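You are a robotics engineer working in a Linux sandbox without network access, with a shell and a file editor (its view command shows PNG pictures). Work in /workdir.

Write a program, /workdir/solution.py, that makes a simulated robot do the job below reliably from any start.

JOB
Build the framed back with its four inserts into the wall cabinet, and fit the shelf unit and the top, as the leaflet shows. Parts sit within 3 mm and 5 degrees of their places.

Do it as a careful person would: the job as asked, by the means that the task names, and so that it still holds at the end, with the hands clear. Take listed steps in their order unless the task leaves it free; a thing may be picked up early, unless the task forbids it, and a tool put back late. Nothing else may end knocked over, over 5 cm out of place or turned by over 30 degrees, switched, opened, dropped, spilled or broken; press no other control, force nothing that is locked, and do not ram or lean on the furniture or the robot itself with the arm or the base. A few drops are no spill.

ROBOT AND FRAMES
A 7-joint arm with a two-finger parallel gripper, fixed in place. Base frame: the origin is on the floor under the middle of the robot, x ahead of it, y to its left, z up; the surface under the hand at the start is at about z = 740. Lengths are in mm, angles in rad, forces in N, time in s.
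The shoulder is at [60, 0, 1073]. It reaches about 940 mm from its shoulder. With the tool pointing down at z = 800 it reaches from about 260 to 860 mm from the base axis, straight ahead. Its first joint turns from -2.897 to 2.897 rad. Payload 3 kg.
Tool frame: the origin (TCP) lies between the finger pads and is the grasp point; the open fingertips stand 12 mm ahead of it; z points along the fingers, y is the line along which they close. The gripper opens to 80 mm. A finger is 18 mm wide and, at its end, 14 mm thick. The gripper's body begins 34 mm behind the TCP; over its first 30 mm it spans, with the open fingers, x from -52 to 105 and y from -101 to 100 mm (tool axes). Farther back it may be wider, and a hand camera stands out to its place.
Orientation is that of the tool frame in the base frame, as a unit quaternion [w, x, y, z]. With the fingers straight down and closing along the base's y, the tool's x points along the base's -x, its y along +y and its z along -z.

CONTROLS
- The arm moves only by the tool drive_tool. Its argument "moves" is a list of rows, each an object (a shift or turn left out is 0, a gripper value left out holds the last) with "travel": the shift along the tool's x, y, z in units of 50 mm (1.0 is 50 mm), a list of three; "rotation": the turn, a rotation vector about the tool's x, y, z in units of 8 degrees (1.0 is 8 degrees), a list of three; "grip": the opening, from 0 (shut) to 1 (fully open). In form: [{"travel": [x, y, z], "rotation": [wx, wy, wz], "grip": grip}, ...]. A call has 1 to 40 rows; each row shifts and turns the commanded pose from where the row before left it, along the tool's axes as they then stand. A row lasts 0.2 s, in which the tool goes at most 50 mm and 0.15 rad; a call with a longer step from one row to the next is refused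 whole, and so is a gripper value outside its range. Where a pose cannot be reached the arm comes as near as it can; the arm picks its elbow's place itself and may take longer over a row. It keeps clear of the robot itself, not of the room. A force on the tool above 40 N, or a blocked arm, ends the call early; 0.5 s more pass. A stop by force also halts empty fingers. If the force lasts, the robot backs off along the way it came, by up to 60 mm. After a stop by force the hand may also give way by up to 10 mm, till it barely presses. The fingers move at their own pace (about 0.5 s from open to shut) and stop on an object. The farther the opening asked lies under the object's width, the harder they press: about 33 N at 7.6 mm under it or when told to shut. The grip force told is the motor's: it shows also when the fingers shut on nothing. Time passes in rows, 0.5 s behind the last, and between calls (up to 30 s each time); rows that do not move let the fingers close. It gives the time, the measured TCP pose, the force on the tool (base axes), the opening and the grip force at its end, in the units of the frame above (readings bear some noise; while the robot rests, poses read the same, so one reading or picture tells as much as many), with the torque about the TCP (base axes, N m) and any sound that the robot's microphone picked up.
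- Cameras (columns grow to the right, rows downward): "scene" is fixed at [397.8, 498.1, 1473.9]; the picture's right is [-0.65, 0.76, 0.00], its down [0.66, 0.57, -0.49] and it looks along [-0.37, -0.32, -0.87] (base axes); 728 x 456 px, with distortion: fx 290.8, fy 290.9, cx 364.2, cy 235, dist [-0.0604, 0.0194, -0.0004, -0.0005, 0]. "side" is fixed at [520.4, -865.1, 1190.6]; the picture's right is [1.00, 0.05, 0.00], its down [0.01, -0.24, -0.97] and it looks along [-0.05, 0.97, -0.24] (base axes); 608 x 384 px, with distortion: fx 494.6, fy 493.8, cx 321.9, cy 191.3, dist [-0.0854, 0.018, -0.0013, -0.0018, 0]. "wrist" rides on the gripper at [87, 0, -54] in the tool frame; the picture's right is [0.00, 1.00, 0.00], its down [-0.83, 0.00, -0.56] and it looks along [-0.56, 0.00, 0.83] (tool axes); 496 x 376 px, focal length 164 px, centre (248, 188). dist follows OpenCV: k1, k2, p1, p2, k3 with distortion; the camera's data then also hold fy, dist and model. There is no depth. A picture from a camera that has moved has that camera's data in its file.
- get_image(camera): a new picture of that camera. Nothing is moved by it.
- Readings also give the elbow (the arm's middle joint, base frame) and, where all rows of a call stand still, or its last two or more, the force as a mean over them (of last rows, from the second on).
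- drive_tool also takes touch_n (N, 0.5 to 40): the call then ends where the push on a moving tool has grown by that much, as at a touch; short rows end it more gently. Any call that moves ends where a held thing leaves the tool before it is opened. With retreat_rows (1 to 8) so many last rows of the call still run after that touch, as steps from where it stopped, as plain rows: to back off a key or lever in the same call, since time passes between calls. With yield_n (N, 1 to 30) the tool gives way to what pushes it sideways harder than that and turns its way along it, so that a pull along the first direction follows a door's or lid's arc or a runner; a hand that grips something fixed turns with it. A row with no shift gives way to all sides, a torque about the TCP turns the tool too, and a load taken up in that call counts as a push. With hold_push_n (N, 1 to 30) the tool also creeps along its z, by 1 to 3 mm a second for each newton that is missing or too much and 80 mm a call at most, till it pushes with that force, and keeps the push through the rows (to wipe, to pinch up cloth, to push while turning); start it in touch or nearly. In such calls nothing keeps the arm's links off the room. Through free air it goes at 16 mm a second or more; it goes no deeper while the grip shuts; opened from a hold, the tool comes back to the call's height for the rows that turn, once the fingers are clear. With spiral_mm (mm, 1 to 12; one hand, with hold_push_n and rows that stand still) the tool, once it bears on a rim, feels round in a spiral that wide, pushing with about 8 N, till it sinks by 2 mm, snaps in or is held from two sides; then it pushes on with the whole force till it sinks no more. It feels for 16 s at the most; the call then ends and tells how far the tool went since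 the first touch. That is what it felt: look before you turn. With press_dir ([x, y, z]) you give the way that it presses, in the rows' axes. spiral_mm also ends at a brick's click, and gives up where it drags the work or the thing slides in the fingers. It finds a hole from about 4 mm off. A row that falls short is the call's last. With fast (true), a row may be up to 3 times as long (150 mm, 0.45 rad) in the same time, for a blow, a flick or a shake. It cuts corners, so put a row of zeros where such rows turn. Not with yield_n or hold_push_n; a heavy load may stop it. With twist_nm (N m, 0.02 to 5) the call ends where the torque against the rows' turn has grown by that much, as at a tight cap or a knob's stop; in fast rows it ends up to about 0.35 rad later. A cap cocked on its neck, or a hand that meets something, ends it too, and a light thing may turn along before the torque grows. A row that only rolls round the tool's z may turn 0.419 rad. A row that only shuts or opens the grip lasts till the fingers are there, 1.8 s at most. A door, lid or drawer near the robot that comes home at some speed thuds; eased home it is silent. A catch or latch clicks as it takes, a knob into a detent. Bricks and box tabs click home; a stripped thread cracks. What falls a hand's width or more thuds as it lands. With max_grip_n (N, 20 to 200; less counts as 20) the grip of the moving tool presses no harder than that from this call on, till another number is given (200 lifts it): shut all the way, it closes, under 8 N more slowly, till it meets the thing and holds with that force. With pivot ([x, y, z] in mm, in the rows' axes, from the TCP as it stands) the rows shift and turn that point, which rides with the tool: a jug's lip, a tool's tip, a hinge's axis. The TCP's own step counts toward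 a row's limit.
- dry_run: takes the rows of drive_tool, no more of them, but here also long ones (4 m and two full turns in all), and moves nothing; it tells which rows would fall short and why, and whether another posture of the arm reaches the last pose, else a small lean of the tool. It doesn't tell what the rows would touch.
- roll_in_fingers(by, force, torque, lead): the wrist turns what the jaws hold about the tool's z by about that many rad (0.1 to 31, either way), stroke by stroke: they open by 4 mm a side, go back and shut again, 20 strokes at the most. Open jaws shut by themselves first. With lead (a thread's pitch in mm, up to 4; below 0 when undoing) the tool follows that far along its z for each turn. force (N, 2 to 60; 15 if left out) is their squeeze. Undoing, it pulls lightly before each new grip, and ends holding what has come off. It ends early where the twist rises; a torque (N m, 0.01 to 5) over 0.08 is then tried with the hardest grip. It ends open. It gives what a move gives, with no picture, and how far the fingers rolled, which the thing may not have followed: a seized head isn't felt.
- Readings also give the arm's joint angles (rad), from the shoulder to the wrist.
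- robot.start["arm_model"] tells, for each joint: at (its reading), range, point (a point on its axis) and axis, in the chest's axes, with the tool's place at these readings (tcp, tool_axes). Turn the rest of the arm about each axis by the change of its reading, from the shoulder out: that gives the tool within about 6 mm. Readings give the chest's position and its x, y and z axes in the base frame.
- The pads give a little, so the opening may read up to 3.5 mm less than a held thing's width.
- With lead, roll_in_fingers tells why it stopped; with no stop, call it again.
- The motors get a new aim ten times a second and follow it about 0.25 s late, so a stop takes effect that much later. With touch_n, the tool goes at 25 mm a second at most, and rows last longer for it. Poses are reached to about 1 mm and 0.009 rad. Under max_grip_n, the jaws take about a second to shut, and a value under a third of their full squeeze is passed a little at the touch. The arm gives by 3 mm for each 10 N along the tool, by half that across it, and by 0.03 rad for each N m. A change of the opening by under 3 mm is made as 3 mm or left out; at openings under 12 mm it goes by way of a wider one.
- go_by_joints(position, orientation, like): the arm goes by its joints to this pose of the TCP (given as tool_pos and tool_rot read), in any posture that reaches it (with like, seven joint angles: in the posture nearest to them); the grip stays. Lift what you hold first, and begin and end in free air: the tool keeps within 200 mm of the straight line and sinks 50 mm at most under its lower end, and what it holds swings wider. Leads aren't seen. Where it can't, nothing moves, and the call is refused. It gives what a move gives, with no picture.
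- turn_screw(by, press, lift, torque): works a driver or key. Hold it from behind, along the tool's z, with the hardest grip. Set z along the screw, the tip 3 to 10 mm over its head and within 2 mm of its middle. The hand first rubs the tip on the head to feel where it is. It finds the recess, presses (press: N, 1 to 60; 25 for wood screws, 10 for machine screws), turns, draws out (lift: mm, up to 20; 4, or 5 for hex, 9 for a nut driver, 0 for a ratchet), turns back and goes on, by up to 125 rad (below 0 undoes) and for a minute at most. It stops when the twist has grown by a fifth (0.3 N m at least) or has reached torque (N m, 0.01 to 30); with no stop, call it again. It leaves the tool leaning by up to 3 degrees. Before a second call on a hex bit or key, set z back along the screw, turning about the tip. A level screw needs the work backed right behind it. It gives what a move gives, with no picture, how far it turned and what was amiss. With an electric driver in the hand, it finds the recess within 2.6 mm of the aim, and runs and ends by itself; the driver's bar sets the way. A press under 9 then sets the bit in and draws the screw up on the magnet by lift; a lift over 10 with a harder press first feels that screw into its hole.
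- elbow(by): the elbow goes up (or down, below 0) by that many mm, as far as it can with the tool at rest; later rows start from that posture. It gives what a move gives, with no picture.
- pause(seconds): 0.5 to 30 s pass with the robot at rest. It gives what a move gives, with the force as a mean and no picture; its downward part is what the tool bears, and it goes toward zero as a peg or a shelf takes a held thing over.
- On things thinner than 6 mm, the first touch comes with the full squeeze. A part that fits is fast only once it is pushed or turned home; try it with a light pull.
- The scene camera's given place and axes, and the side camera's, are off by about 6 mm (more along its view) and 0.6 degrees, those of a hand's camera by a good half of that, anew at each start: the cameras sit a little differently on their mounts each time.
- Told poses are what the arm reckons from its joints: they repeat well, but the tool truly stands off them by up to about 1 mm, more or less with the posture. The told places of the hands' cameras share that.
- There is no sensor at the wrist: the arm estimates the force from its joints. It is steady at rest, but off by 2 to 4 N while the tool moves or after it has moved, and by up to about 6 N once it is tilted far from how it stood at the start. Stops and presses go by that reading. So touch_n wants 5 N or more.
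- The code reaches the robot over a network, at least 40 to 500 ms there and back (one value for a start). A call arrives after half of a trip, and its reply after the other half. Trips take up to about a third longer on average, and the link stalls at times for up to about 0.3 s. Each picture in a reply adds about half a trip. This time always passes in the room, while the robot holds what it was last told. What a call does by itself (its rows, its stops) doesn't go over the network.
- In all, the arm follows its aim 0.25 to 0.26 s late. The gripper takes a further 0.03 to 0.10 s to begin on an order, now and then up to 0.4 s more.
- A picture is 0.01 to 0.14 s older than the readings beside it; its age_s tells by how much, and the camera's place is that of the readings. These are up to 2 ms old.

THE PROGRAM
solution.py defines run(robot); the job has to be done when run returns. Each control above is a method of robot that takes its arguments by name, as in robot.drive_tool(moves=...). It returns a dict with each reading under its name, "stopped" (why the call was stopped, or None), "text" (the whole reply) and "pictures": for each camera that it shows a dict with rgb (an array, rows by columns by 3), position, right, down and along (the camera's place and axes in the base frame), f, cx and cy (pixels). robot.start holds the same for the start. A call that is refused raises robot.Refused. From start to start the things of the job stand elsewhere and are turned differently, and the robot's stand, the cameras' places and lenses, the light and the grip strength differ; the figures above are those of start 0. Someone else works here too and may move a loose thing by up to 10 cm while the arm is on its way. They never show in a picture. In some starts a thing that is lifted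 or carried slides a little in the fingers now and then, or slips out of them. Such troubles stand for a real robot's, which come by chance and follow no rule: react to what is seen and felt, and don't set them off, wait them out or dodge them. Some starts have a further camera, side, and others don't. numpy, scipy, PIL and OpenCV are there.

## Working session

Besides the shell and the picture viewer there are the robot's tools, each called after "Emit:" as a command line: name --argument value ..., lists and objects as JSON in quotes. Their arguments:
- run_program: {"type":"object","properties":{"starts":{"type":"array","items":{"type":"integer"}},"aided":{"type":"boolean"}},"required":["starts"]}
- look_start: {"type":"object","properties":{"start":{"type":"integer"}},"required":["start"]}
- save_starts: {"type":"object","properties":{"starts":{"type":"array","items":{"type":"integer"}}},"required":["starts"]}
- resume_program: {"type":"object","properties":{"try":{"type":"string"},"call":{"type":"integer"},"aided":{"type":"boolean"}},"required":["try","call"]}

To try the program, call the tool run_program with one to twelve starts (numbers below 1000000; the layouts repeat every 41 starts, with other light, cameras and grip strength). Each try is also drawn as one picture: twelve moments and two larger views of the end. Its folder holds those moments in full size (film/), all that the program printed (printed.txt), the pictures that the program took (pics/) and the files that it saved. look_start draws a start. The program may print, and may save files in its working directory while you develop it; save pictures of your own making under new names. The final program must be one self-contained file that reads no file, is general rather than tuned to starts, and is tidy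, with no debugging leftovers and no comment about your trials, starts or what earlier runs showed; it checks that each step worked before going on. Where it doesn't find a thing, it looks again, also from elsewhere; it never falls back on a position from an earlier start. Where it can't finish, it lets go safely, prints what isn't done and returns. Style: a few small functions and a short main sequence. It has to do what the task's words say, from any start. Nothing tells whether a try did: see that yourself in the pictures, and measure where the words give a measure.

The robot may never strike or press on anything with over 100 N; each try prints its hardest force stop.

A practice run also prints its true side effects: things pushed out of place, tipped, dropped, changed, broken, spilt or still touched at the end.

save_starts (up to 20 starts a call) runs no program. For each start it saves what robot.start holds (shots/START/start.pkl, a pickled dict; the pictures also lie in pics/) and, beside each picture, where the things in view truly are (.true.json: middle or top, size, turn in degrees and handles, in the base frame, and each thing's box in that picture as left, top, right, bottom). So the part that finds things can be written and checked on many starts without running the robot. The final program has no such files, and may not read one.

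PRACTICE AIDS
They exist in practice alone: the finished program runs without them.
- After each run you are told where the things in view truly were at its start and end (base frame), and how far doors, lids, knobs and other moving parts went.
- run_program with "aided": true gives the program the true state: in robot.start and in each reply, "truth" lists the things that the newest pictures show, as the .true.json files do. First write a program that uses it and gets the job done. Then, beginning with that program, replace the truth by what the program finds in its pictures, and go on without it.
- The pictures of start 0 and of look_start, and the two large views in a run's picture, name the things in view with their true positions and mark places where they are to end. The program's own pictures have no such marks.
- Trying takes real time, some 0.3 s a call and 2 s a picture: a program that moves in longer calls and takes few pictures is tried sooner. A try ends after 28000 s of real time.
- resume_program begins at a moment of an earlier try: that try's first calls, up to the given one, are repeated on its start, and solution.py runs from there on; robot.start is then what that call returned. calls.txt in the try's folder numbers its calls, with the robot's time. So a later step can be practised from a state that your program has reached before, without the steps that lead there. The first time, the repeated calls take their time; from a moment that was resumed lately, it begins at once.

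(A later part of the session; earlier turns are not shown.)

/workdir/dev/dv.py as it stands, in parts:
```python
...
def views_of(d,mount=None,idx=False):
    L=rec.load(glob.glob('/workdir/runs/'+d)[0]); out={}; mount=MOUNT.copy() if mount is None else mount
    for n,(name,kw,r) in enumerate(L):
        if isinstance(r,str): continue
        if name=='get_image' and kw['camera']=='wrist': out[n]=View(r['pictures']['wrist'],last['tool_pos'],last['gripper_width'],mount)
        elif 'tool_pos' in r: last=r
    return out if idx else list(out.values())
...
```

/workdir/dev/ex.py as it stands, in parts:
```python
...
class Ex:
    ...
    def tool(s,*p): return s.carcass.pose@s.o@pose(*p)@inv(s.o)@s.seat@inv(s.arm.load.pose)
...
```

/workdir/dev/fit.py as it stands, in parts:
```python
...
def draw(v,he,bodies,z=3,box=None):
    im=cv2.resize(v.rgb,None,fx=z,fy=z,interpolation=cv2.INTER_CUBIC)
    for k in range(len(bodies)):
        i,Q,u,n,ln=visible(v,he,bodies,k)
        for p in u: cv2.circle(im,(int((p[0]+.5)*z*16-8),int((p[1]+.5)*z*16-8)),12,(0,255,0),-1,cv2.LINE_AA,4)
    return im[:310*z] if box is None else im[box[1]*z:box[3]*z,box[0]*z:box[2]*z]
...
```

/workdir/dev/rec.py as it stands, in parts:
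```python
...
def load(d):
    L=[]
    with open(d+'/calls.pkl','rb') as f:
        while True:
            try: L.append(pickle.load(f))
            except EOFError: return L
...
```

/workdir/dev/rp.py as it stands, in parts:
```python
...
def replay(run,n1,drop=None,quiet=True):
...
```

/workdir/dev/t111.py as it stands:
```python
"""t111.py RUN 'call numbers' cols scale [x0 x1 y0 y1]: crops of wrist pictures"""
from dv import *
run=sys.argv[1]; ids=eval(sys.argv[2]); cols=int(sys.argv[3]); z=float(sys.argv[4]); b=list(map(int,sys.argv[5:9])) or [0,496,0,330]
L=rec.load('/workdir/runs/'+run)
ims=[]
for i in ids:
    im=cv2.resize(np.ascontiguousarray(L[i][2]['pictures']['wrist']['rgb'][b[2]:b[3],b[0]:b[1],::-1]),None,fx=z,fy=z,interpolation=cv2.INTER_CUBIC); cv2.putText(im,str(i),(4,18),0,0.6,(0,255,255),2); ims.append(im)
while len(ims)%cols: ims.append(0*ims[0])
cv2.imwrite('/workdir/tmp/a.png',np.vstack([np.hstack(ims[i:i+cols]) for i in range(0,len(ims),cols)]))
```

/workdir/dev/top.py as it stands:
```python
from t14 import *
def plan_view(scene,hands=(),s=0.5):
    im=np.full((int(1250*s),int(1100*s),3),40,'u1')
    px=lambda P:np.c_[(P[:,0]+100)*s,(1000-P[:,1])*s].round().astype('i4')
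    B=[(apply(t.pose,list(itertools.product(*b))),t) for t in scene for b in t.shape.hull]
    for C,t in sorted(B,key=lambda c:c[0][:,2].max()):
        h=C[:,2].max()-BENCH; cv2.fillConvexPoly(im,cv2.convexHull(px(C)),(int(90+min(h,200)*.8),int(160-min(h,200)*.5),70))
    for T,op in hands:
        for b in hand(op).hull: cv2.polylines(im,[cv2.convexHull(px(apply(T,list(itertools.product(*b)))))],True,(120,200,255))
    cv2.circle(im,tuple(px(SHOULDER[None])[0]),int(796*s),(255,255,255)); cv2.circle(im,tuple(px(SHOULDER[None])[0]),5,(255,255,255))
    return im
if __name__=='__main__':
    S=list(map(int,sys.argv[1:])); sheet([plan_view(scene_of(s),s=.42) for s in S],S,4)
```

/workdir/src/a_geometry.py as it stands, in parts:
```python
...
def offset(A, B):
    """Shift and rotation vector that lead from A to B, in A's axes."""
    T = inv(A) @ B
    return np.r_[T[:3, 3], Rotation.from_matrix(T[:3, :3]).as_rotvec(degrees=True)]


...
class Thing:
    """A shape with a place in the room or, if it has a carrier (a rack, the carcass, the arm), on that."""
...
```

```bash
cd /workdir && cat src/c_arm.py src/f_handling.py
```

```text
# ---------------------------------------------------------------- arm

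DOWN = pose(ry=180)                 # fingers down, camera looking along +x
SHOULDER = np.array([60.0, 0.0, 1073.0])
LINKS = [pose(rx=twist) @ pose(x=a, z=d) for a, d, twist in
         ((0, 0, 0), (0, 0, -90), (0, 316, 90), (82.5, 0, 90), (-82.5, 384, -90), (0, 0, 90), (88, 0, 90))]
FLANGE = pose(z=207, rz=135)
JOINT_SIGN = np.array([1, 1, 1, -1, 1, -1, 1])
JOINT_ZERO = np.array([0, 0, 0, 0, 0, np.pi, np.pi / 4])
JOINT_LOW = np.array([-2.85, -1.71, -2.85, 0.6, -2.85, -0.56, -3.63])
JOINT_HIGH = np.array([2.78, 1.71, 2.85, 3.02, 2.85, 3.11, 2.06])
ARM_BALLS = {3: [(0, 0, 0, 75), (-82, 95, 0, 62)],
             4: [(0, 0, -260, 62), (0, 0, -220, 62), (0, 50, -180, 52), (0, 75, -140, 42), (0, 85, -100, 42),
                 (0, 85, -55, 45), (0, 70, 0, 62), (0, -4, 0, 58)],
             5: [(45, 0, 0, 55), (88, 35, 0, 48), (88, -15, 0, 48)],
             6: [(0, 0, 70, 46), (0, 0, 95, 46), (35, 35, 82, 35), (52, 52, 85, 28)]}


def link_poses(joints):
    """The frames of the seven links and, last, of the tool."""
    frames, T = [], pose(*SHOULDER)
    for link, angle in zip(LINKS, joints * JOINT_SIGN + JOINT_ZERO):
        c, s = np.cos(angle), np.sin(angle)
        T = T @ link @ np.array([[c, -s, 0, 0], [s, c, 0, 0], [0, 0, 1, 0], [0, 0, 0, 1]])
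        frames.append(T)
    return np.array(frames + [T @ FLANGE])


def solve(tool, joints):
    """The joint angles nearest to the given ones that put the tool there, or None; the elbow must not go far back."""
    for _ in range(25):
        frames = link_poses(joints)
        at = frames[-1]
        error = np.r_[(tool - at)[:3, 3] / 300, cv2.Rodrigues(tool[:3, :3] @ at[:3, :3].T)[0].ravel()]
        if abs(error).max() < 2e-4:
            return joints if frames[3, 0, 3] > -45 else None
        axes = frames[:7, :3, 2] * JOINT_SIGN[:, None]
        J = np.c_[np.cross(axes, at[:3, 3] - frames[:7, :3, 3]) / 300, axes].T
        step = J.T @ np.linalg.solve(J @ J.T + 1e-4 * np.eye(6), error)
        joints = np.clip(joints + step * min(1, 0.5 / abs(step).max()), JOINT_LOW, JOINT_HIGH)
    return None


def bearing(point):
    return direction(point[:2] - SHOULDER[:2])


def postures(tool, swivels=(0, 0.6, -0.6, 1.2, -1.2)):
    """Joint angles for a tool pose: with the elbow up, then with it more and more to the side."""
    wrist = apply(tool, (0, 0, -207))
    span, shoulder = norm(wrist - SHOULDER), apply(inv(tool), SHOULDER)
    for swivel in swivels if np.hypot(shoulder[2] + 207, norm(shoulder[:2]) - 88) < 717 else ():
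        lean = (span - 480) / 350
        seed = np.array([np.radians(bearing(wrist)) - swivel * (0.8 - 0.4 * lean), lean + 0.2 * abs(swivel), swivel,
                         2.4 - 1.4 * lean, 0, 1, 0])
        seed[6] = (np.radians(offset(link_poses(seed)[-1], tool)[5]) + 3.93) % (2 * np.pi) - 3.93
        joints = solve(tool, np.clip(seed, JOINT_LOW, JOINT_HIGH))
        if joints is not None:
            yield joints


def between(start, end, step, turn):
    """Poses along the straight way from start to end, at most step and turn apart."""
    way = offset(start, end)
    count = int(max(norm(way[:3]) / step, norm(way[3:]) / turn)) + 1
    return [start @ pose(*way * k / count) for k in range(1, count + 1)]


def gap(a, b, limit=40):
    """Distance between two things, as far as it is under the limit."""
    least = limit
    for one, other in ((a, b), (b, a)):
        points = apply(inv(other.pose) @ one.pose, one.shape.points)
        near = ((points > other.shape.bounds[0] - least) & (points < other.shape.bounds[1] + least)).all(1)
        least = distance(points[near], other.shape.boxes).min(initial=least)
    return least


def hand_room(tool, opening, scene, load=None):
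    """How near the hand and its load come to the bench or a thing."""
    moving = [Thing(hand(round(opening)), tool)] + ([Thing(load.shape, tool @ load.place)] if load else [])
    least = min(40, *(apply(m.pose, m.shape.points)[:, 2].min() - BENCH for m in moving))
    for mover, thing in itertools.product(moving, scene):
        if least > -5 and norm(mover.middle - thing.middle) < mover.shape.radius + thing.shape.radius + least:
            least = gap(mover, thing, least)
    return least


def arm_room(joints, scene):
    """How near the arm's links come to the bench or a thing."""
    frames = link_poses(joints)
    centres = np.concatenate([apply(frames[k], np.array(balls)[:, :3]) for k, balls in ARM_BALLS.items()])
    radii = np.concatenate(list(ARM_BALLS.values()))[:, 3]
    distances = [centres[:, 2] - BENCH] + [distance(apply(inv(t.pose), centres), t.shape.hull) for t in scene]
    return (distances - radii).min()


class Arm:
    """The robot's controls in terms of poses: pose is where the tool is, aim where it was told to be."""

    def __init__(self, robot):
        self.robot, self.mount, self.lag = robot, MOUNT.copy(), np.zeros(3)
        self.load = self.home = None
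        self.read(robot.start)
        self.aim = self.pose

    def read(self, reply):
        self.joints, self.opening = np.array(reply["joint angles"]), reply["gripper_width"]
        self.pose = pose(*reply["tool_pos"])
        self.pose[:3, :3] = Rotation.from_quat(reply["tool_rot"], scalar_first=True).as_matrix()
        if self.load and self.opening < 1.5:
            self.aim = self.pose
            raise Dropped(f"the {self.load.name} slipped out of the fingers")
        return reply["stopped"]

    def look(self):
        self.read(self.robot.pause(seconds=0.5))
        picture = self.robot.get_image(camera="wrist")["pictures"]["wrist"]
        view = View(picture, self.pose[:3, 3], self.opening, self.mount)
        self.pose = view.tool
        return view

    def grip(self, opening):
        """Set the fingers, and again if a stop has halted them."""
        for _ in range(3):
            if not self.read(self.robot.drive_tool(moves=[{"grip": opening / 80}])):
                return
            self.aim = self.pose
        raise Trouble("the fingers are blocked")

    def slide(self, *targets, step=40, **options):
        """Go straight from target to target; returns why the arm stopped early, if it did."""
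        way = [self.aim]
        for target in targets:
            way += between(way[-1], target, step, min(6, 2 * step))
        rows = [{"travel": list(d[:3] / 50), "rotation": list(d[3:] / 8)} for d in map(offset, way, way[1:])]
        for k in range(0, len(rows), 40):
            if stopped := self.read(self.robot.drive_tool(moves=rows[k:k + 40], **options)):
                self.aim, self.lag = self.pose, np.zeros(3)
                return stopped
        self.aim = way[-1]
        return None

    def swing(self, joints):
        """Go to a posture by the joints, in shorter swings if the robot refuses a long one."""
        tool = link_poses(joints)[-1]
        turn = Rotation.from_matrix(tool[:3, :3]).as_quat(scalar_first=True)
        try:
            stopped = self.read(self.robot.go_by_joints(position=list(tool[:3, 3]), orientation=list(turn), like=list(joints)))
        except self.robot.Refused as refusal:
            if abs(joints - self.joints).max() < 0.8:
                raise Unreachable(f"the arm cannot go there: {refusal}") from None
            self.swing((self.joints + joints) / 2)
            return self.swing(joints)
        self.aim = self.pose if stopped else tool
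        if stopped:
            raise Trouble(f"the arm was stopped: {stopped}")


# ---------------------------------------------------------------- picking up

def steer(arm, target, **options):
    """Bring the load, or else the tool, to a pose, making good what the moves before missed by."""
    held = arm.load.place if arm.load else np.eye(4)
    tool = pose(*arm.lag) @ target @ inv(held)
    stopped = arm.slide(tool, step=np.clip(norm((tool - arm.aim)[:3, 3]) / 4, 1.5, 6), **options)
    if not stopped:
        arm.lag = (arm.lag + 0.6 * (target - arm.pose @ held)[:3, 3]).clip(-1, 1) * (1, 1, 0)
    return stopped


def sight(part, views, scene, sigma=RESTING):
    """Fit a part that waits. One in a rack is seen edge-on, so the rack and its neighbours tell where it is."""
    if part.carrier:
        fit(part.carrier, views, scene, np.multiply(sigma, 0.6), carried=riders(part.carrier, scene))
        return fit(Thing(part.shape, part.pose), views, without(part, scene), (0.2, 0.5, 0.2, 0.5, 0.1, 0.3))
    score = fit(part, views, scene, sigma)
    if sigma is RESTING and part.shape in (*RAILS, STILE, TOP) and (shift := slid(part, views)).any():
        part.pose = part.pose @ pose(*shift)
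        return fit(part, views, scene, sigma)
    return score


def look_at(arm, point, heading, scene):
    """A close view of a point from one side, as a list that is empty if the hand has no room there."""
    for height in (100, 170, 250):
        if (joints := reach(pose(*point, rz=heading) @ pose(-70, 0, height) @ DOWN, 0, arm.opening, scene, 3)[1]) is not None:
            with contextlib.suppress(Unreachable):
                travel(arm, joints, scene)
                return [arm.look()]
    return []


def side_view(arm, rail, scene):
    """A view across a rail, which shows both its ends."""
    across = direction(rail.pose[:, 0]) + 90
    across += 180 * (np.cos(np.radians(across - bearing(rail.middle))) < 0)
    return look_at(arm, rail.middle, across, scene) or look_at(arm, rail.middle, across + 180, scene)


def falls(thing, views, scene, radius):
    """Guesses at where a thing is now: by its outline as it stands or lies level, and by its silhouette as it lies anyhow."""
    shape, silhouettes = thing.shape, Silhouettes(thing.shape, views, scene)
    ways = (4,) if shape in FLAT else (0, 4) if shape in RAILS else (0, 4, 5) if shape is SHELF else (0,)
    levels = (0, 14, 22)[:1 + (shape in RAILS + FLAT) + (shape is INSERT)]        # bench, rack, rim of the scrap tray
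    rests = [raised(resting(shape, LIES[way]), BENCH + z) for way in ways for z in levels]
    places = [place for rest in rests for _, place in candidates(shape, rest, views, thing.middle, radius)]
    places += silhouettes.search(thing.middle, radius) + [thing.pose] * bool(thing.carrier)
    return [(silhouettes.likeness(place), place) for place in places]


def strayed(views, scene, least):
    """The things that are loose on the bench and not where some views should show them."""
    shown = [t for t in scene if t.shape in (CARCASS, *GRIPS) and not t.carrier and in_sight(t, views, scene)]
    scores = [fit(Thing(t.shape, t.pose), views, without(t, scene), (1.5, 1.5, 0.7, 0.15, 0.15, 0.5)) for t in shown]
    print("   watch", [(t.name, round(float(s), 2)) for t, s in zip(shown, scores)])
    return [t for t, score in zip(shown, scores) if score < least]


def relocate(arm, thing, views, radius, known, scene, least):
    """Find a thing among the known ones in some views, and measure it closely if it has fallen; returns whether it is found."""
    if thing.middle[2] > BENCH + 1 and sight(thing, views, known) > 0.7:
        return True
    found = Thing(thing.shape, thing.pose)
    if not locate(found, falls(found, views, known, radius), views, known, least - 0.1):
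        return False
    print("! found again", thing.name, offset(thing.pose, found.pose), found.pose[2, :3])
    if found.pose[2, 2] < 0.999 or thing.shape in FLAT:
        headings = bearing(found.middle) + np.arange(0, 360, 90)
        views = views[-3:] + [view for heading in headings for view in look_at(arm, found.middle, heading, scene)]
        if not locate(found, [(0.6, found.pose)] + falls(found, views, known, thing.shape.radius / 2), views, known, least - 0.1):
            return False
        print("! measured", thing.name, offset(thing.pose, found.pose), found.pose[2, :3])
    toppled = abs(found.pose[2, :3] @ thing.pose[2, :3]) < 0.7
    thing.carrier, thing.pose = None if toppled else thing.carrier, found.pose
    return True


def find_again(arm, thing, scene):
    """Look for a thing and any that it has knocked: around the place where it was, and then from farther off."""
    azimuth, radius, views = bearing(thing.middle), min(norm((thing.middle - SHOULDER)[:2]), 660), []
    for turn, height, search, least in ((0, 320, 220, 1.15), (20, 400, 350, 1.05), (45, 400, 700, 0.95)):
        for side in (-1, 0, 1):
            for joints in itertools.islice(postures(viewpoint(azimuth - side * turn, radius, height, 70 * side)), 1):
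                with contextlib.suppress(Unreachable):
                    travel(arm, joints, scene)
                    views.append(arm.look())
                    views[-1].free &= ~views[-1].cover([arm.load] if arm.load else [], 3)
        lost = [thing] + strayed(views, without(thing, scene), 0.5)
        known = [t for t in scene if t not in lost]
        for one in sorted(lost, key=lambda t: (-t.shape.radius, t is thing)):
            one.refound = relocate(arm, one, views, search, known, scene, least if one is thing else 1.15)
            known += [one] * one.refound
        if thing in known:
            return
    raise Trouble(f"the {thing.name} is not found")


def seize(arm, part, hold, scene):
    """Close the fingers on a part and return True, or else find anew what was not in its place."""
    arm.grip(hold.opening)
    views = side_view(arm, part, scene) if part.shape in RAILS and not part.carrier else []
    travel(arm, hold.joints, scene)
    arm.lag[:] = 0
    views.append(arm.look())
    before = part.pose  # dev
    expected, score, lost = part.middle, sight(part, views, scene), strayed(views[-1:], scene, 0.3)
    print("   far fit %.2f" % score, offset(before, part.pose))
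    there = score > (0.3 if part.refound else 0.5) and not lost and norm(part.middle - expected) < 15
    across = (part.pose @ hold.grasp)[:3, 1]
    above = pose(*40 * ((0, 0, 1) - across[2] * across))       # along the part's faces, as it may lean
    if there and not arm.slide(above @ part.pose @ hold.grasp @ hold.lean, step=10, touch_n=15):
        views.append(arm.look())
        before = part.pose  # dev
        sight(part, views, scene, (1, 1, 0.7, 0.15, 0.15, 0.5))
        score = fit(Thing(part.shape, part.pose), views[-1:], without(part, scene), (0.3, 0.5, 0.3, 0.3, 0.1, 0.3))
        print("   near fit %.2f" % score, offset(before, part.pose))
        if score > 0.3 and not steer(arm, part.pose @ hold.grasp @ hold.lean, touch_n=15):
            arm.grip(0)
            missed = offset(part.pose @ hold.grasp @ hold.lean, arm.pose)
            print("   gripped", arm.opening, missed)
            if -2.5 < arm.opening - hold.width < 2.5 + 12 * abs(hold.lean[1, 2]):
                arm.load, arm.home = part, Thing(part.shape, part.place, part.carrier)
                part.place, part.carrier = inv(hold.grasp @ pose(missed[0], 0, missed[2], ry=missed[4])), arm
                scene.remove(part)
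                return True
            arm.grip(hold.opening)
    arm.slide(link_poses(hold.joints)[-1])
    for thing in lost or [part]:
        find_again(arm, thing, scene)
    return False


def release(arm, seat, scene):
    """Open the fingers and draw them off till they are above the load, which stays in a seat."""
    part, arm.load = arm.load, None
    arm.grip(ajar(arm.opening))
    back, top = arm.pose @ pose(z=-45), apply(part.pose, part.shape.points)[:, 2].max()
    way = [back, raised(back, max(50, top + 25 - back[2, 3]))]
    if in_cabinet(seat) or not free_way(way, arm.joints, arm.opening, scene):
        way = [raised(arm.pose, 30), raised(arm.pose, max(80, top + 25 - arm.pose[2, 3]))]
    part.place, part.carrier, part.refound = seat.place, seat.carrier, False
    scene.append(part)
    arm.slide(way[0], step=10)
    arm.slide(way[1])


def shift(arm, plan, scene):
    """Drag or carry a part to another spot on the bench; returns whether the hand got hold of it."""
    part, hold, spot, height = plan
    print("   shift", part.name, round(hold.cost, 1), offset(DOWN, hold.grasp), offset(np.eye(4), hold.lean), offset(part.pose, spot.pose), height)
    if not seize(arm, part, hold, scene):
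        return False
    goal = raised(spot.pose, np.clip(part.middle[2] - spot.middle[2], -1, 1)) @ inv(part.place)
    arm.slide(raised(arm.aim, height or 90), step=10)
    if height:
        arm.slide(raised(goal, height), raised(goal, -1 * (height > 1)), step=6, touch_n=12)
    else:
        insert(arm, spot, scene)
    release(arm, Thing(part.shape, part.pose), scene)
    return True


def rake(arm, part, scene, tried):
    """Push a part that the fingers cannot get round into the open, or draw it there by pressing on it."""
    before = part.pose
    find_again(arm, part, scene)
    if norm(offset(before, part.pose)) > 8:
        return
    if not (plan := choose_stroke(part, without(part, scene), tried)):
        raise Trouble(f"the hand cannot get at the {part.name}")
    tried.append(plan)
    joints, start, stroke, pressing = plan
    print("! rake", part.name, start[:3, 3], start[:3, 2], stroke, pressing)
    arm.grip(0)
    travel(arm, joints, scene)
    arm.slide(raised(start, 3 * pressing), step=10, touch_n=8)
    if pressing:
        arm.slide(*[arm.aim] * 10, pose(*stroke) @ arm.aim, step=3, hold_push_n=8, press_dir=list(-start[2, :3]))
    else:
        arm.slide(pose(*stroke) @ raised(arm.aim, 0.5), step=5, touch_n=10)
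    moved = (arm.pose - start)[:2, 3] / (1 + pressing)
    arm.slide(pose(*-5 * stroke / norm(stroke)) @ raised(arm.aim, 5), raised(arm.aim, 80), step=20)
    part.place, part.carrier = pose(*moved) @ part.pose, None
    find_again(arm, part, scene)


def fetch(arm, shape, seats, scene):
    """Pick up a part of a shape, after shifting it if it lies badly; returns the seat that the hold suits."""
    tried = []
    for _ in range(9):
        part, hold = choose_part(shape, seats, scene)
        later = [thing for thing in scene if thing.shape is not shape or in_cabinet(thing)]
        if not hold and not part.carrier and (plan := choose_shift(part, seats, scene, later)):
            shift(arm, plan, scene)
            continue
        hold = hold or choose_hold(part, seats, without(part, scene), 28)
        if not hold:
            rake(arm, part, scene, tried)
            continue
        print("   hold", part.name, round(hold.cost, 1), offset(DOWN, hold.grasp), offset(np.eye(4), hold.lean))
        if seize(arm, part, hold, scene):
            arm.slide(raised(arm.aim, 30), step=10, touch_n=20)
            arm.slide(raised(arm.aim, 60))
            for thing in (part, arm.home, hold.seat) if lie(hold.seat.pose) == 1 else ():
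                thing.place = thing.place @ resting(shape, LIES[1])         # the same either way up
            return hold.seat
    raise Trouble(f"the {NAMES[shape]} cannot be picked up")
```

```bash
cd /workdir && grep -n picture runs/048_start488/log.txt | sed -n '30,45p' | tr '\n' ' '; python3 dev/t111.py 048_start488 '[162,165,168,171,178,184]' 3 1.2
```

```text
206:  #155 picture 215:  #162 picture 217:  #165 picture 223:  #168 picture 225:  #171 picture 239:  #178 picture 251:  #184 picture 262:  #190 picture 277:  #198 picture 292:  #206 picture 307:  #214 picture 317:  #219 picture 319:  #222 picture 325:  #225 picture 327:  #228 picture 338:  #233 picture 
```

View /workdir/tmp/a.png

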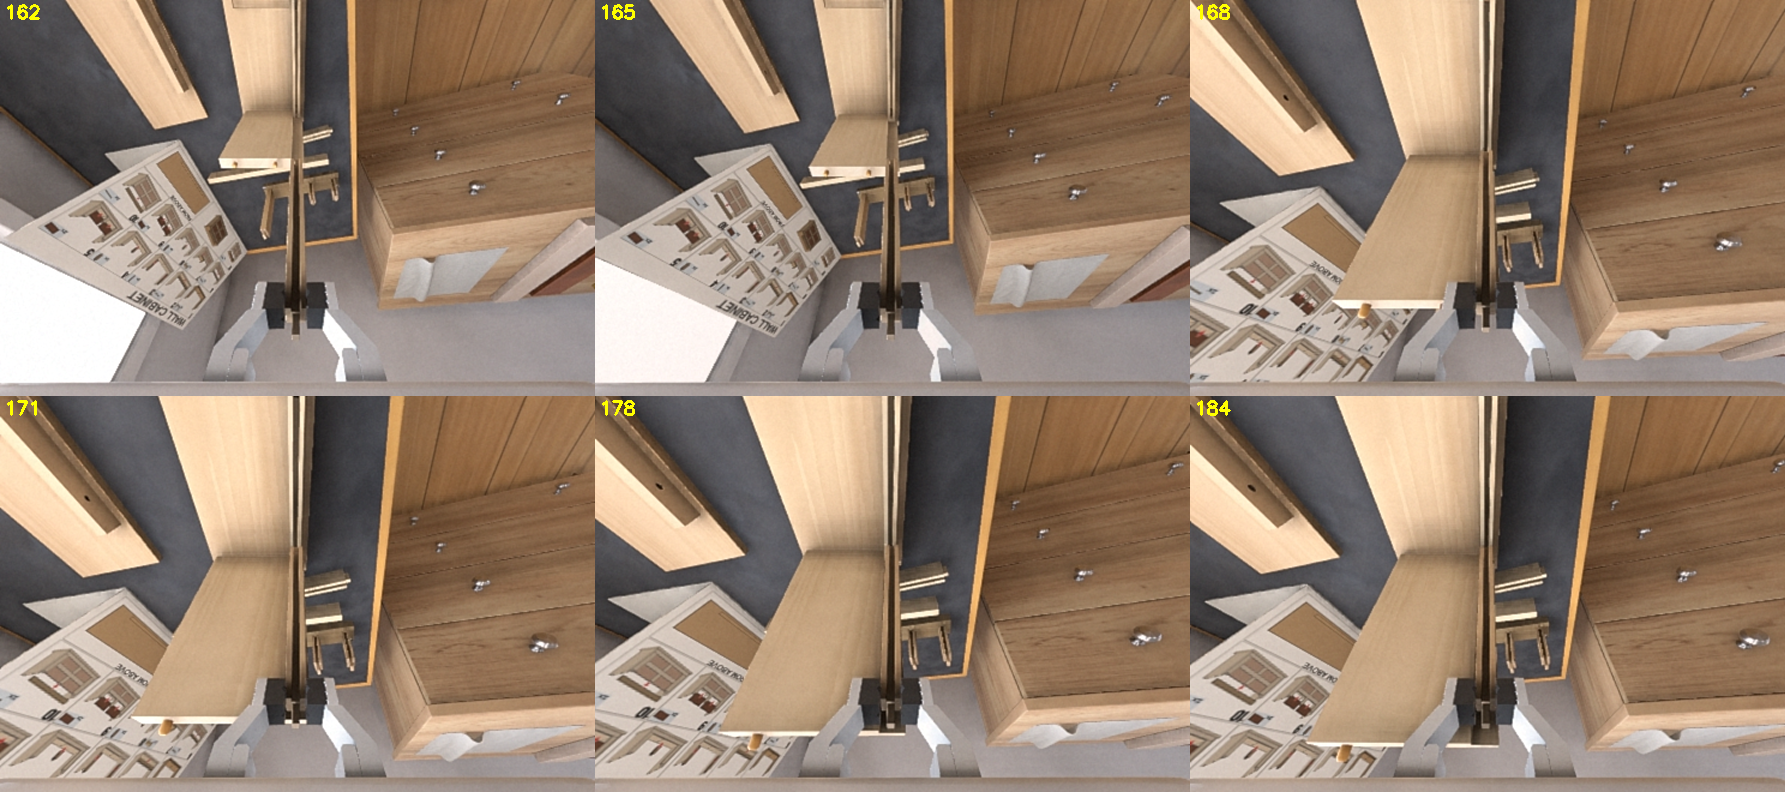

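```bash
cd /workdir && cat src/d_survey.py; sed -n 1,175p src/e_planning.py; ls -la runs/*/calls.pkl | awk '{print $5, $9}' | tail -30
```

```text
# ---------------------------------------------------------------- survey

def viewpoint(azimuth, radius, height, heading=0, pitch=0, roll=0):
    """Tool pose in polar coordinates about the shoulder; with heading 0 the camera looks outward."""
    return (pose(*SHOULDER[:2], BENCH + height, rz=np.clip(azimuth, -95, 95)) @ pose(x=radius, rz=heading)
            @ pose(ry=pitch) @ pose(rx=roll) @ DOWN)


def look_from(arm, tools):
    views = []
    for tool in tools:
        for joints in itertools.islice(postures(tool), 1):
            with contextlib.suppress(Unreachable):
                arm.swing(joints)
                views.append(arm.look())
    return views


def calibrate(arm, carcass, views):
    """Find how the camera sits on the hand, such that all views agree on the carcass; returns whether enough show it."""
    for sigma in ((5, 5, 4, 0.4, 0.4, 0.6), (1.5, 1.5, 1.5, 0.2, 0.2, 0.2), (0.5, 0.5, 0.5, 0.1, 0.1, 0.1)):
        seen = []
        for view in views:
            twin = Thing(CARCASS, carcass.pose)
            if fit(twin, [view], [], sigma) > 0.45:
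                edges = Edges(view, twin, [], twin.pose)
                seen.append((view.tool, inv(view.camera) @ twin.pose, edges.jacobian, *edges.errors()[:2]))
        if len(seen) < 4:
            return False

        def disagreement(x):
            mount, place = MOUNT @ pose(*x[:6]), carcass.pose @ pose(*x[6:])
            misses = [np.sqrt(weight) * (jacobian @ offset(tool @ mount @ relative, place) - error)
                      for tool, relative, jacobian, error, weight in seen]
            return np.r_[*misses, x[:6] / (4, 4, 4, 0.4, 0.4, 0.4), (place[2, 3] - BENCH) / 2]

        x = least_squares(disagreement, np.zeros(12), loss="soft_l1", f_scale=0.4).x
        arm.mount[:], carcass.pose = MOUNT @ pose(*x[:6]), carcass.pose @ pose(*x[6:])
    return True


def grooves(thing, views, scene):
    """Above 0 if the narrow faces of a rail or stile are darker along their middles just where its model has grooves."""
    shape, total = thing.shape, 0
    length, across = (2, 0) if shape is STILE else (0, 2)
    for rim, inward in ((shape.low, 1), (shape.high, -1)):
        grid = np.zeros((3, 41, 3)) + shape.middle
        grid[..., length] += np.linspace(-0.7, 0.7, 41) * (shape.high - shape.middle)[length]
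        grid[..., 1], grid[..., across] = [[-4.3], [0], [4.3]], rim[across] - 0.05 * inward
        sign = 1 if distance(grid[1, 20], shape.boxes) > 1 else -1
        grid = apply(thing.pose, grid)
        for view in views:
            level, weight = view.brightness(grid)
            weight = weight.min(0) * view.unhidden(grid[0], [thing] + scene) * view.unhidden(grid[2], [thing] + scene)
            total += sign * weight ** 4 @ (level[0] / 2 + level[2] / 2 - level[1] - 0.045)
    return total


def crack(insert, views, scene):
    """How dark a line runs along the middle of an insert's face; if no view shows that, there may be a faint one."""
    x, z = np.meshgrid(np.linspace(-25, 25, 11), np.linspace(19, 50, 32))
    grid, depths = apply(insert.pose, np.dstack([x, 0 * x, z])), [(0.01, 0.25)]
    for view in views:
        level, weight = view.brightness(grid)
        if view.unhidden(grid.reshape(-1, 3) + (0, 0, 5), scene).all():
            depths.append((weight.min(), np.median(np.median(level, 0) - level.min(0))))
    print("    crack", np.round(max(depths), 2))
    return max(depths)[1]


def apart(thing, scene, slack):
    """Whether a thing keeps out of the bench and all other things, but for some slack."""
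    return apply(thing.pose, thing.shape.points)[:, 2].min() > BENCH - 2 * slack and all(
        gap(thing, other, 0) > -slack and distance(apply(inv(other.pose), thing.middle), other.shape.hull) > -2.5
        and norm(thing.middle - other.middle) > 15 for other in scene)


def twins(shape, place):
    """The poses in which a shape has nearly the same outline as in this one."""
    middle, overturned = pose(*shape.middle), place @ resting(shape, LIES[1])
    if shape in (BOTTOM_RAIL, TOP_RAIL) and lie(place):
        return place, overturned
    place = overturned if shape in REVERSIBLE and lie(place) == 1 else place
    return (place, place @ middle @ pose(rz=180) @ inv(middle))[:1 if shape in (*SYMMETRIC, LEAFLET) else 2]


def locate(thing, guesses, views, others, least=0.8):
    """Place a thing among others at the best of some guesses, each a likeness and a pose; returns whether any is good."""
    best = (least, None)
    for likeness, guess in sorted(guesses, key=lambda guess: -guess[0]):
        level = abs(guess[2, :3]).max() > 0.99999
        for twin in (Thing(thing.shape, place) for place in twins(thing.shape, guess)):
            if likeness + 0.9 > best[0] and apart(twin, others, 8):
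                score = [fit(twin, views, others, sigma) for sigma in ((RESTING,) if level else TUMBLED)][-1]
                merit = likeness + score * apart(twin, others, 3.5) - 0.04 * (not level)
                grooved = thing.shape in (*RAILS, STILE) and not (thing.shape is MID_RAIL and lie(twin.pose) > 1)
                if grooved and grooves(twin, views, others) <= 0:
                    merit -= 0.5
                if thing.shape is INSERT and lie(guess) > 3 and (depth := crack(twin, views, others)) > 0.15:
                    merit -= 2 * depth
                print("   ", thing.name, lie(guess), round(likeness, 2), round(merit, 2), twin.middle.round(), twin.pose[2, :3])
                best = max(best, (merit, twin.pose), key=lambda b: b[0])
    thing.place = best[1]
    return best[1] is not None


def filled(rack, contents):
    """A rack with its contents, as one shape."""
    return Shape([*rack.hull, *(apply(place, box.T).T.round(2) for shape, place in contents for box in shape.hull)])


CONTENTS = {INSERT_RACK: [(INSERT, pose(0, y, 3)) for y in (-75, -25, 25, 75)],
            POST_RACK: [(MUNTIN, pose(0, -81, 5)), (MUNTIN, pose(0, -27, 5)),
                        (STILE, pose(0, 27, 5, rz=180)), (STILE, pose(0, 81, 5))]}


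def find_rails(views, centre, scene):
    """The three rails, or none. They look much alike, so their places are chosen together."""
    options = [], [], []
    for shape, found in zip(RAILS, options):
        for likeness, guess in candidates(shape, pose(z=BENCH), views, centre, 560):
            rail = Thing(shape, guess)
            if apart(rail, scene, 8) and (merit := likeness + fit(rail, views, scene)) > 0.95 and apart(rail, scene, 3.5):
                found.append((merit + np.clip(grooves(rail, views, scene), -2, 2) / 7, rail))
    trios = sorted(itertools.product(*options), key=lambda trio: -sum(merit for merit, _ in trio))
    trios = ([rail for _, rail in trio] for trio in trios)
    return next((rails for rails in trios if all(apart(rail, without(rail, rails), 3.5) for rail in rails)), [])


def find_things(views, scene):
    """Add the things that the views show and the scene lacks."""
    centre = apply(pose(*scene[0].middle, rz=bearing(scene[0].middle)), (150, 0, 0))
    for shape in (LEAFLET, TOP, SHELF, *CONTENTS, *RAILS[:1], SCRAP):
        if shape in RAILS and not first(shape, scene):
            scene += find_rails(views, centre, scene)
        elif not first(shape, scene):
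            contents = CONTENTS.get(shape, ())
            thing = Thing(filled(shape, contents) if contents else shape)
            rest = pose(z=BENCH + 3, rx=-30) if shape is LEAFLET else pose(z=BENCH)
            if locate(thing, candidates(thing.shape, rest, views, centre, 560), views, scene, 1.1 if shape is SCRAP else 0.8):
                thing.shape = shape
                scene += [thing] + [Thing(part, place, thing) for part, place in contents]


def circle(arm, thing):
    """Views of a thing from all sides."""
    azimuth, radius = bearing(thing.middle), norm((thing.middle - SHOULDER)[:2])
    return look_from(arm, [viewpoint(azimuth, radius, 320, heading) for heading in (-90, 0, 90, 180)]
                     + [viewpoint(azimuth + a, min(radius + 200, 640), 400, 180, 20, 0.7 * a) for a in (22, -22)])


def find_carcass(arm, scene):
    """Find the carcass and calibrate the camera on it, which then tells its front from its back; returns the views taken."""
    azimuth, carcass, views = bearing(arm.pose[:3, 3]), Thing(CARCASS), []
    arm.slide(raised(arm.aim, max(0, BENCH + 390 - arm.pose[2, 3])))
    for turns, least in (((-36, 0, 36), 0.68), ((-70, -18, 18, 70), 0.5)):
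        views += look_from(arm, [viewpoint(azimuth + a, 420, 390, -a / 2) for a in turns])
        guesses = candidates(CARCASS, pose(z=BENCH), views, viewpoint(azimuth, 480, 0)[:2, 3], 550)
        if locate(carcass, guesses, views, scene, least):
            views += circle(arm, carcass)
            if calibrate(arm, carcass, views) and locate(carcass, [(0.3, carcass.pose)], views, scene):
                calibrate(arm, carcass, views)
                scene.append(carcass)
                return views
            arm.mount[:] = MOUNT
    raise Trouble("the carcass is not found")


def survey(arm, scene):
    """Fill the scene with all things on the bench; the carcass leads the list."""
    views = find_carcass(arm, scene)
    for turns in ((), (-30, 30), (15, -15)):
        azimuths = bearing(scene[0].middle) + np.array(turns)
        views += look_from(arm, [viewpoint(a, 600, 390, heading) for a in azimuths for heading in (-80, 0, 80)])
        find_things(views, scene)
        missing = [NAMES[shape] for shape in (LEAFLET, TOP, SHELF, *CONTENTS, *RAILS) if not first(shape, scene)]
        if not missing:
            scene.append(Thing(FURNITURE, first(POST_RACK, scene).pose))
            return
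    raise Trouble("not found: " + ", ".join(missing))


# ---------------------------------------------------------------- planning

# Where the fingers may take a part: the thickness between them, the grip's frame, shifts along it and up from it.
GRIPS = {BOTTOM_RAIL: (12, pose(z=22), (0, 25, 50, 75, 100, 120, 136), (0, 3)),
         MID_RAIL: (12, pose(z=18), (0, 25, 50, 75, 95, 110), (0, 7)),
         TOP_RAIL: (12, pose(z=18), (0, 25, 50, 75, 100, 120, 136), (0, 7)),
         STILE: (12, pose(x=-5, z=143), (0, 7), (0, 6, 13)),
         MUNTIN: (12, pose(z=54), (0,), (0, 6)),
         INSERT: (4, pose(z=46), (0, 15, 30, 45), (0, 12)),
         SHELF: (10, pose(x=-67, z=88, rz=90), (0, 18, 32), (0, 4)),
         TOP: (12, pose(y=-46, z=28), (0, 25, 50, 75, 100), (0, 4))}
Hold = collections.namedtuple("Hold", "cost grasp width lean opening joints seat")


def ajar(width):
    """The opening at which the fingers just clear a part."""
    return max(width + 5, 13)


def standing_grasps(shape):
    width, frame, shifts, rises = GRIPS[shape]
    for x, z, turn, tilt in itertools.product({*shifts, *np.negative(shifts)}, rises, (0, 180), (0, -12, 12, -24, 24, -36, -48)):
        cost = (x / (25 if shape is TOP else 35)) ** 2 + z / 4 + abs(tilt) / 12
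        yield cost, frame @ pose(x, 0, z, rz=turn) @ DOWN @ pose(ry=tilt), width


def lying_grasps(shape, turn):
    """From above, or slanting so that the hand can give the part a quarter turn; the fingertips just clear the ground."""
    body = Shape(shape.hull[0]) if shape is SHELF else shape
    for heading in range(0, 360, 90):
        frame = inv(resting(body, pose(rz=heading) @ turn))
        length, width, height = abs((body.high - body.low) @ frame[:3, :3])
        shifts = {0} | {side * (length / 2 - end) for side in (1, -1) for end in (8, 22, 45, 65) if end < length / 2}
        for x, tilt in itertools.product(shifts if width < 72 else (), (0, 20, 42, -48)):
            fingertip = 12 * np.cos(np.radians(tilt)) + 9 * np.sin(np.radians(abs(tilt)))
            z = max(height - 18, fingertip + height / 5)
            yield abs(x) / 40 + abs(tilt) / 20 - 5, frame @ pose(x, 0, z) @ DOWN @ pose(ry=tilt), width


@functools.cache
def grasps(shape, way):
    """Costs, tool poses in its frame and widths for taking a part that lies in one of the ways; the best first."""
    found = lying_grasps(shape, LIES[way]) if way else standing_grasps(shape)
    return sorted(((cost, grasp, width) for cost, grasp, width in found
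                   if gap(Thing(hand(round(ajar(width))), grasp), Thing(shape, np.eye(4))) > 2), key=lambda f: f[0])


def reach(tool, height, opening, scene, limit=99, start=None):
    """Cost and posture for coming straight down from a height to a pose, or to the start of a short way there.

    There is no posture where the cost is over the limit; lack of room costs 100.
    """
    def tightness(room):
        return max(0, 12 - room) / 3 + max(0, 3 - room) * 3 + 100 * (room <= 0)

    base, near = tightness(hand_room(tool, opening, scene)), [tool] if start is None else [tool, start]
    best, tools = (limit - base, None), near + [raised(near[-1], height * share) for share in (0.5, 1)]
    for extra, joints in enumerate(postures(tool) if best[0] > 0 else ()):
        way = [joints]
        while len(way) < len(tools) and way[-1] is not None:
            way.append(solve(tools[len(way)], way[-1]))
        if way[-1] is not None:
            margin = np.minimum(way - JOINT_LOW, JOINT_HIGH - way).min()
            room = min(arm_room(q, scene) for q in way[:len(near)])
            best = min(best, (extra + tightness(room - 3) + max(0, 0.2 - margin) * 20, way[-1]), key=lambda b: b[0])
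        if best[0] <= extra + 1:
            break
    return (np.inf, None) if best[1] is None else (base + best[0], best[1])


def descent(tool, height, arm, scene, start=None):
    """The best posture for coming down to a pose, however tight it is."""
    if (joints := reach(tool, height, arm.opening, scene, np.inf, start)[1]) is None:
        raise Unreachable("the place is out of reach")
    return joints


def take(part, grasp, width, scene, limit):
    """The best way to close on a part with a grasp, or None; on a loose one, the hand may be offset or lean sideways."""
    loose, best = not part.carrier and width < 40, None
    for y, roll in ((0, 0), (1.5, 0), (-1.5, 0), (0, 9), (0, -9), (0, 18), (0, -18))[:7 if loose else 1]:
        lean, opening, extra = pose(y=y, rx=roll), ajar(width) + abs(roll) / 2.2, abs(y) + abs(roll) / 1.5
        if extra < limit:
            cost, joints = reach(part.pose @ grasp @ lean, 90, opening, scene, limit - extra)
            if joints is not None:
                best, limit = Hold(cost + extra, grasp, width, lean, opening, joints, None), cost + extra
    return best


def on_bench(part, scene):
    """Whether at least the middle half of a part is over the bench."""
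    points = apply(inv(first(FURNITURE, scene).pose) @ part.pose, (part.shape.points + part.shape.middle) / 2)
    return ((BENCH_TOP.low - 20 < points) & (points < BENCH_TOP.high + 10))[:, :2].all()


def ground(part):
    """The frame on the bench under a part."""
    return pose(*part.middle[:2], BENCH, rz=direction((part.pose @ inv(LIES[lie(part.pose)]))[:, 0]))


def spots(part, turn, scene):
    """Free places on the bench for a part that is turned so, the nearest first."""
    here = ground(part)
    room = 12 if lie(part.pose) else min(8, *(gap(part, thing) - 1 for thing in scene))
    steps = (0, 35, -35, 70, -70, 110, -110, 160, -160, 220, -220, 300, -300)
    for x, y, yaw in sorted(itertools.product(steps, steps, (0, 25, -25, 60, -60, 90)), key=lambda m: norm(np.multiply(m, (1, 1, 2)))):
        spot = Thing(part.shape, here @ pose(x, y, rz=yaw) @ resting(part.shape, turn))
        if on_bench(spot, scene) and all(gap(spot, thing, 13) > room for thing in scene):
            yield spot


def vacant(seats, scene):
    return [seat for seat in seats if all(norm(t.middle - seat.middle) > 35 for t in riders(seat.carrier, scene))]


def stands(part, scene):
    """Seats in a rack or on the bench in which a quarter turn stands a fallen part upright, or at least on end."""
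    shape, way = part.shape, lie(part.pose)
    on_end = way == 1 or (way > 3 and shape not in POSTS)
    turns = LIES[2:4] if on_end else LIES[:1 + (shape in REVERSIBLE)]
    if shape in FLAT or (shape is MID_RAIL and on_end):
        rack = first(POST_RACK if shape in POSTS else INSERT_RACK, scene)
        sockets = [Thing(kind, place, rack) for kind, place in CONTENTS[rack.shape] if kind in (shape, INSERT)]
        return [Thing(shape, raised(socket.place, 6 * (shape is MID_RAIL)) @ resting(shape, turn), rack)
                for socket in vacant(sockets, scene) for turn in turns]
    return [spot for turn in turns for spot in itertools.islice(spots(part, turn, scene), 0, 40, 5)]


def choose_hold(part, seats, scene, limit):
    """The hold that best suits both where a part is and one of its seats, or None; a fallen part's seats are its stands."""
    best, turns = None, (0, 180)[:1 + (part.shape in SYMMETRIC)]
    drop = 3 * (part.shape is STILE and limit > 15)         # at a pinch, a stile falls the last bit by itself
    seats = [Thing(seat.shape, seat.place @ pose(rz=turn), seat.carrier)
             for seat in (stands(part, scene) if lie(part.pose) else seats) for turn in turns]
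    for cost, grasp, width in grasps(part.shape, lie(part.pose)):
        goals = [(seat, goal) for seat in seats if (goal := raised(seat.pose @ grasp, drop))[2, 2] < -0.6]
        hold = cost < limit and goals and take(part, grasp, width, scene, limit - cost)
        for seat, goal in goals if hold else ():
            blind = seat.carrier and ((seat.place @ grasp)[0, 0] * seat.place[0, 3] > 20 or goal[2, 0] > 0.6)
            total = cost + hold.cost + 8 * bool(blind) + 6 * bool(hold.lean[1, 2])
            height = 225 - seat.place[2, 3] if seat.carrier is scene[0] else 70
            if total < limit and (total := total + reach(goal, height, ajar(width), scene, limit - total)[0]) < limit:
                best, limit = hold._replace(cost=total, seat=seat), total
    return best


def free_way(tools, joints, opening, scene):
    """Whether arm and hand have room as the tool goes on from a posture through some poses."""
    for tool in tools:
        joints = solve(tool, joints)
        if joints is None or arm_room(joints, scene) < 5 or hand_room(tool, opening, scene) < 1:
            return False
    return True


def passable(part, hold, spot, height, scene):
    """Whether a held part can go to a spot and be let go there: straight at a height over the bench, or else by the joints."""
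    start, goal = part.pose @ hold.grasp @ hold.lean, spot.pose @ hold.grasp
    if height is None:
        return reach(goal, 90, hold.opening, scene, 15)[1] is not None
    room = min(5, *(gap(part, thing) - 1 for thing in scene))
    tools = between(raised(start, height), raised(goal, height), 15, 6) + [goal, raised(goal, 80)]
    return free_way(tools, hold.joints, hold.opening, scene) and all(
        gap(Thing(part.shape, tool @ inv(hold.grasp)), thing, 6) >= room for tool in tools for thing in scene)


def choose_shift(part, seats, scene, later):
    """How to shift a part, or one beside it, such that it can be taken to its seat in a later scene; or None."""
    later = without(part, later)
    for thing in [part] + [t for t in later if t.shape in GRIPS and not t.carrier and gap(part, t) < 25]:
        way, others = lie(thing.pose), without(thing, scene)
        holds = holds_on(thing, others)
        for spot in spots(thing, LIES[way], others) if holds else ():
            moved, rest = (spot, later) if thing is part else (part, without(thing, later) + [spot])
            for height, hold in itertools.product((0.5, 50, 130, None), holds[:12]) if choose_hold(moved, seats, rest, 12) else ():
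39003914 runs/028_start64/calls.pkl
15282524 runs/029_start54/calls.pkl
20912153 runs/030_start0/calls.pkl
38381604 runs/030_start16/calls.pkl
24274493 runs/030_start17/calls.pkl
37934196 runs/031_start0/calls.pkl
34414522 runs/031_start2/calls.pkl
29357871 runs/031_start3/calls.pkl
6200098 runs/035_start272/calls.pkl
14075195 runs/036_start324/calls.pkl
23136480 runs/037_start355/calls.pkl
16958635 runs/038_start355/calls.pkl
19214972 runs/039_start357/calls.pkl
29382565 runs/040_start359/calls.pkl
20334645 runs/041_start398/calls.pkl
25414943 runs/041_start406/calls.pkl
18051200 runs/042_start417/calls.pkl
35659637 runs/046_start458/calls.pkl
32811538 runs/046_start462/calls.pkl
35080827 runs/046_start464/calls.pkl
29429363 runs/047_start471/calls.pkl
31141918 runs/047_start472/calls.pkl
29439628 runs/047_start473/calls.pkl
32822349 runs/047_start476/calls.pkl
31144385 runs/047_start477/calls.pkl
33397331 runs/047_start479/calls.pkl
34546514 runs/047_start480/calls.pkl
35126998 runs/047_start481/calls.pkl
38500294 runs/047_start482/calls.pkl
30645960 runs/048_start488/calls.pkl
```

```bash
cd /workdir && cat > dev/t130.py <<'E'
from rp import *
run='048_start488'
arm,scene=replay(run,184)
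vs=views_of(run,arm.mount,True)
print(offset(np.eye(4),inv(arm.load.place)@inv(DOWN)))
ims=[]
for i in (162,168,171,178,184,219,222,233):
    v=vs[i]; t=Thing(STILE,v.tool@arm.load.place)
    im=draw(v,[t],z=5,box=(228,110,268,300)); raw=draw(v,[],z=5,box=(228,110,268,300))
    ims.append(raw if i!=222 else im)
cv2.imwrite('/workdir/tmp/a.png',np.hstack(ims)[...,::-1])
E
python3 dev/t130.py
```

```text
[-12.3   -0.21 158.64   0.06 -16.62  -0.01]
```

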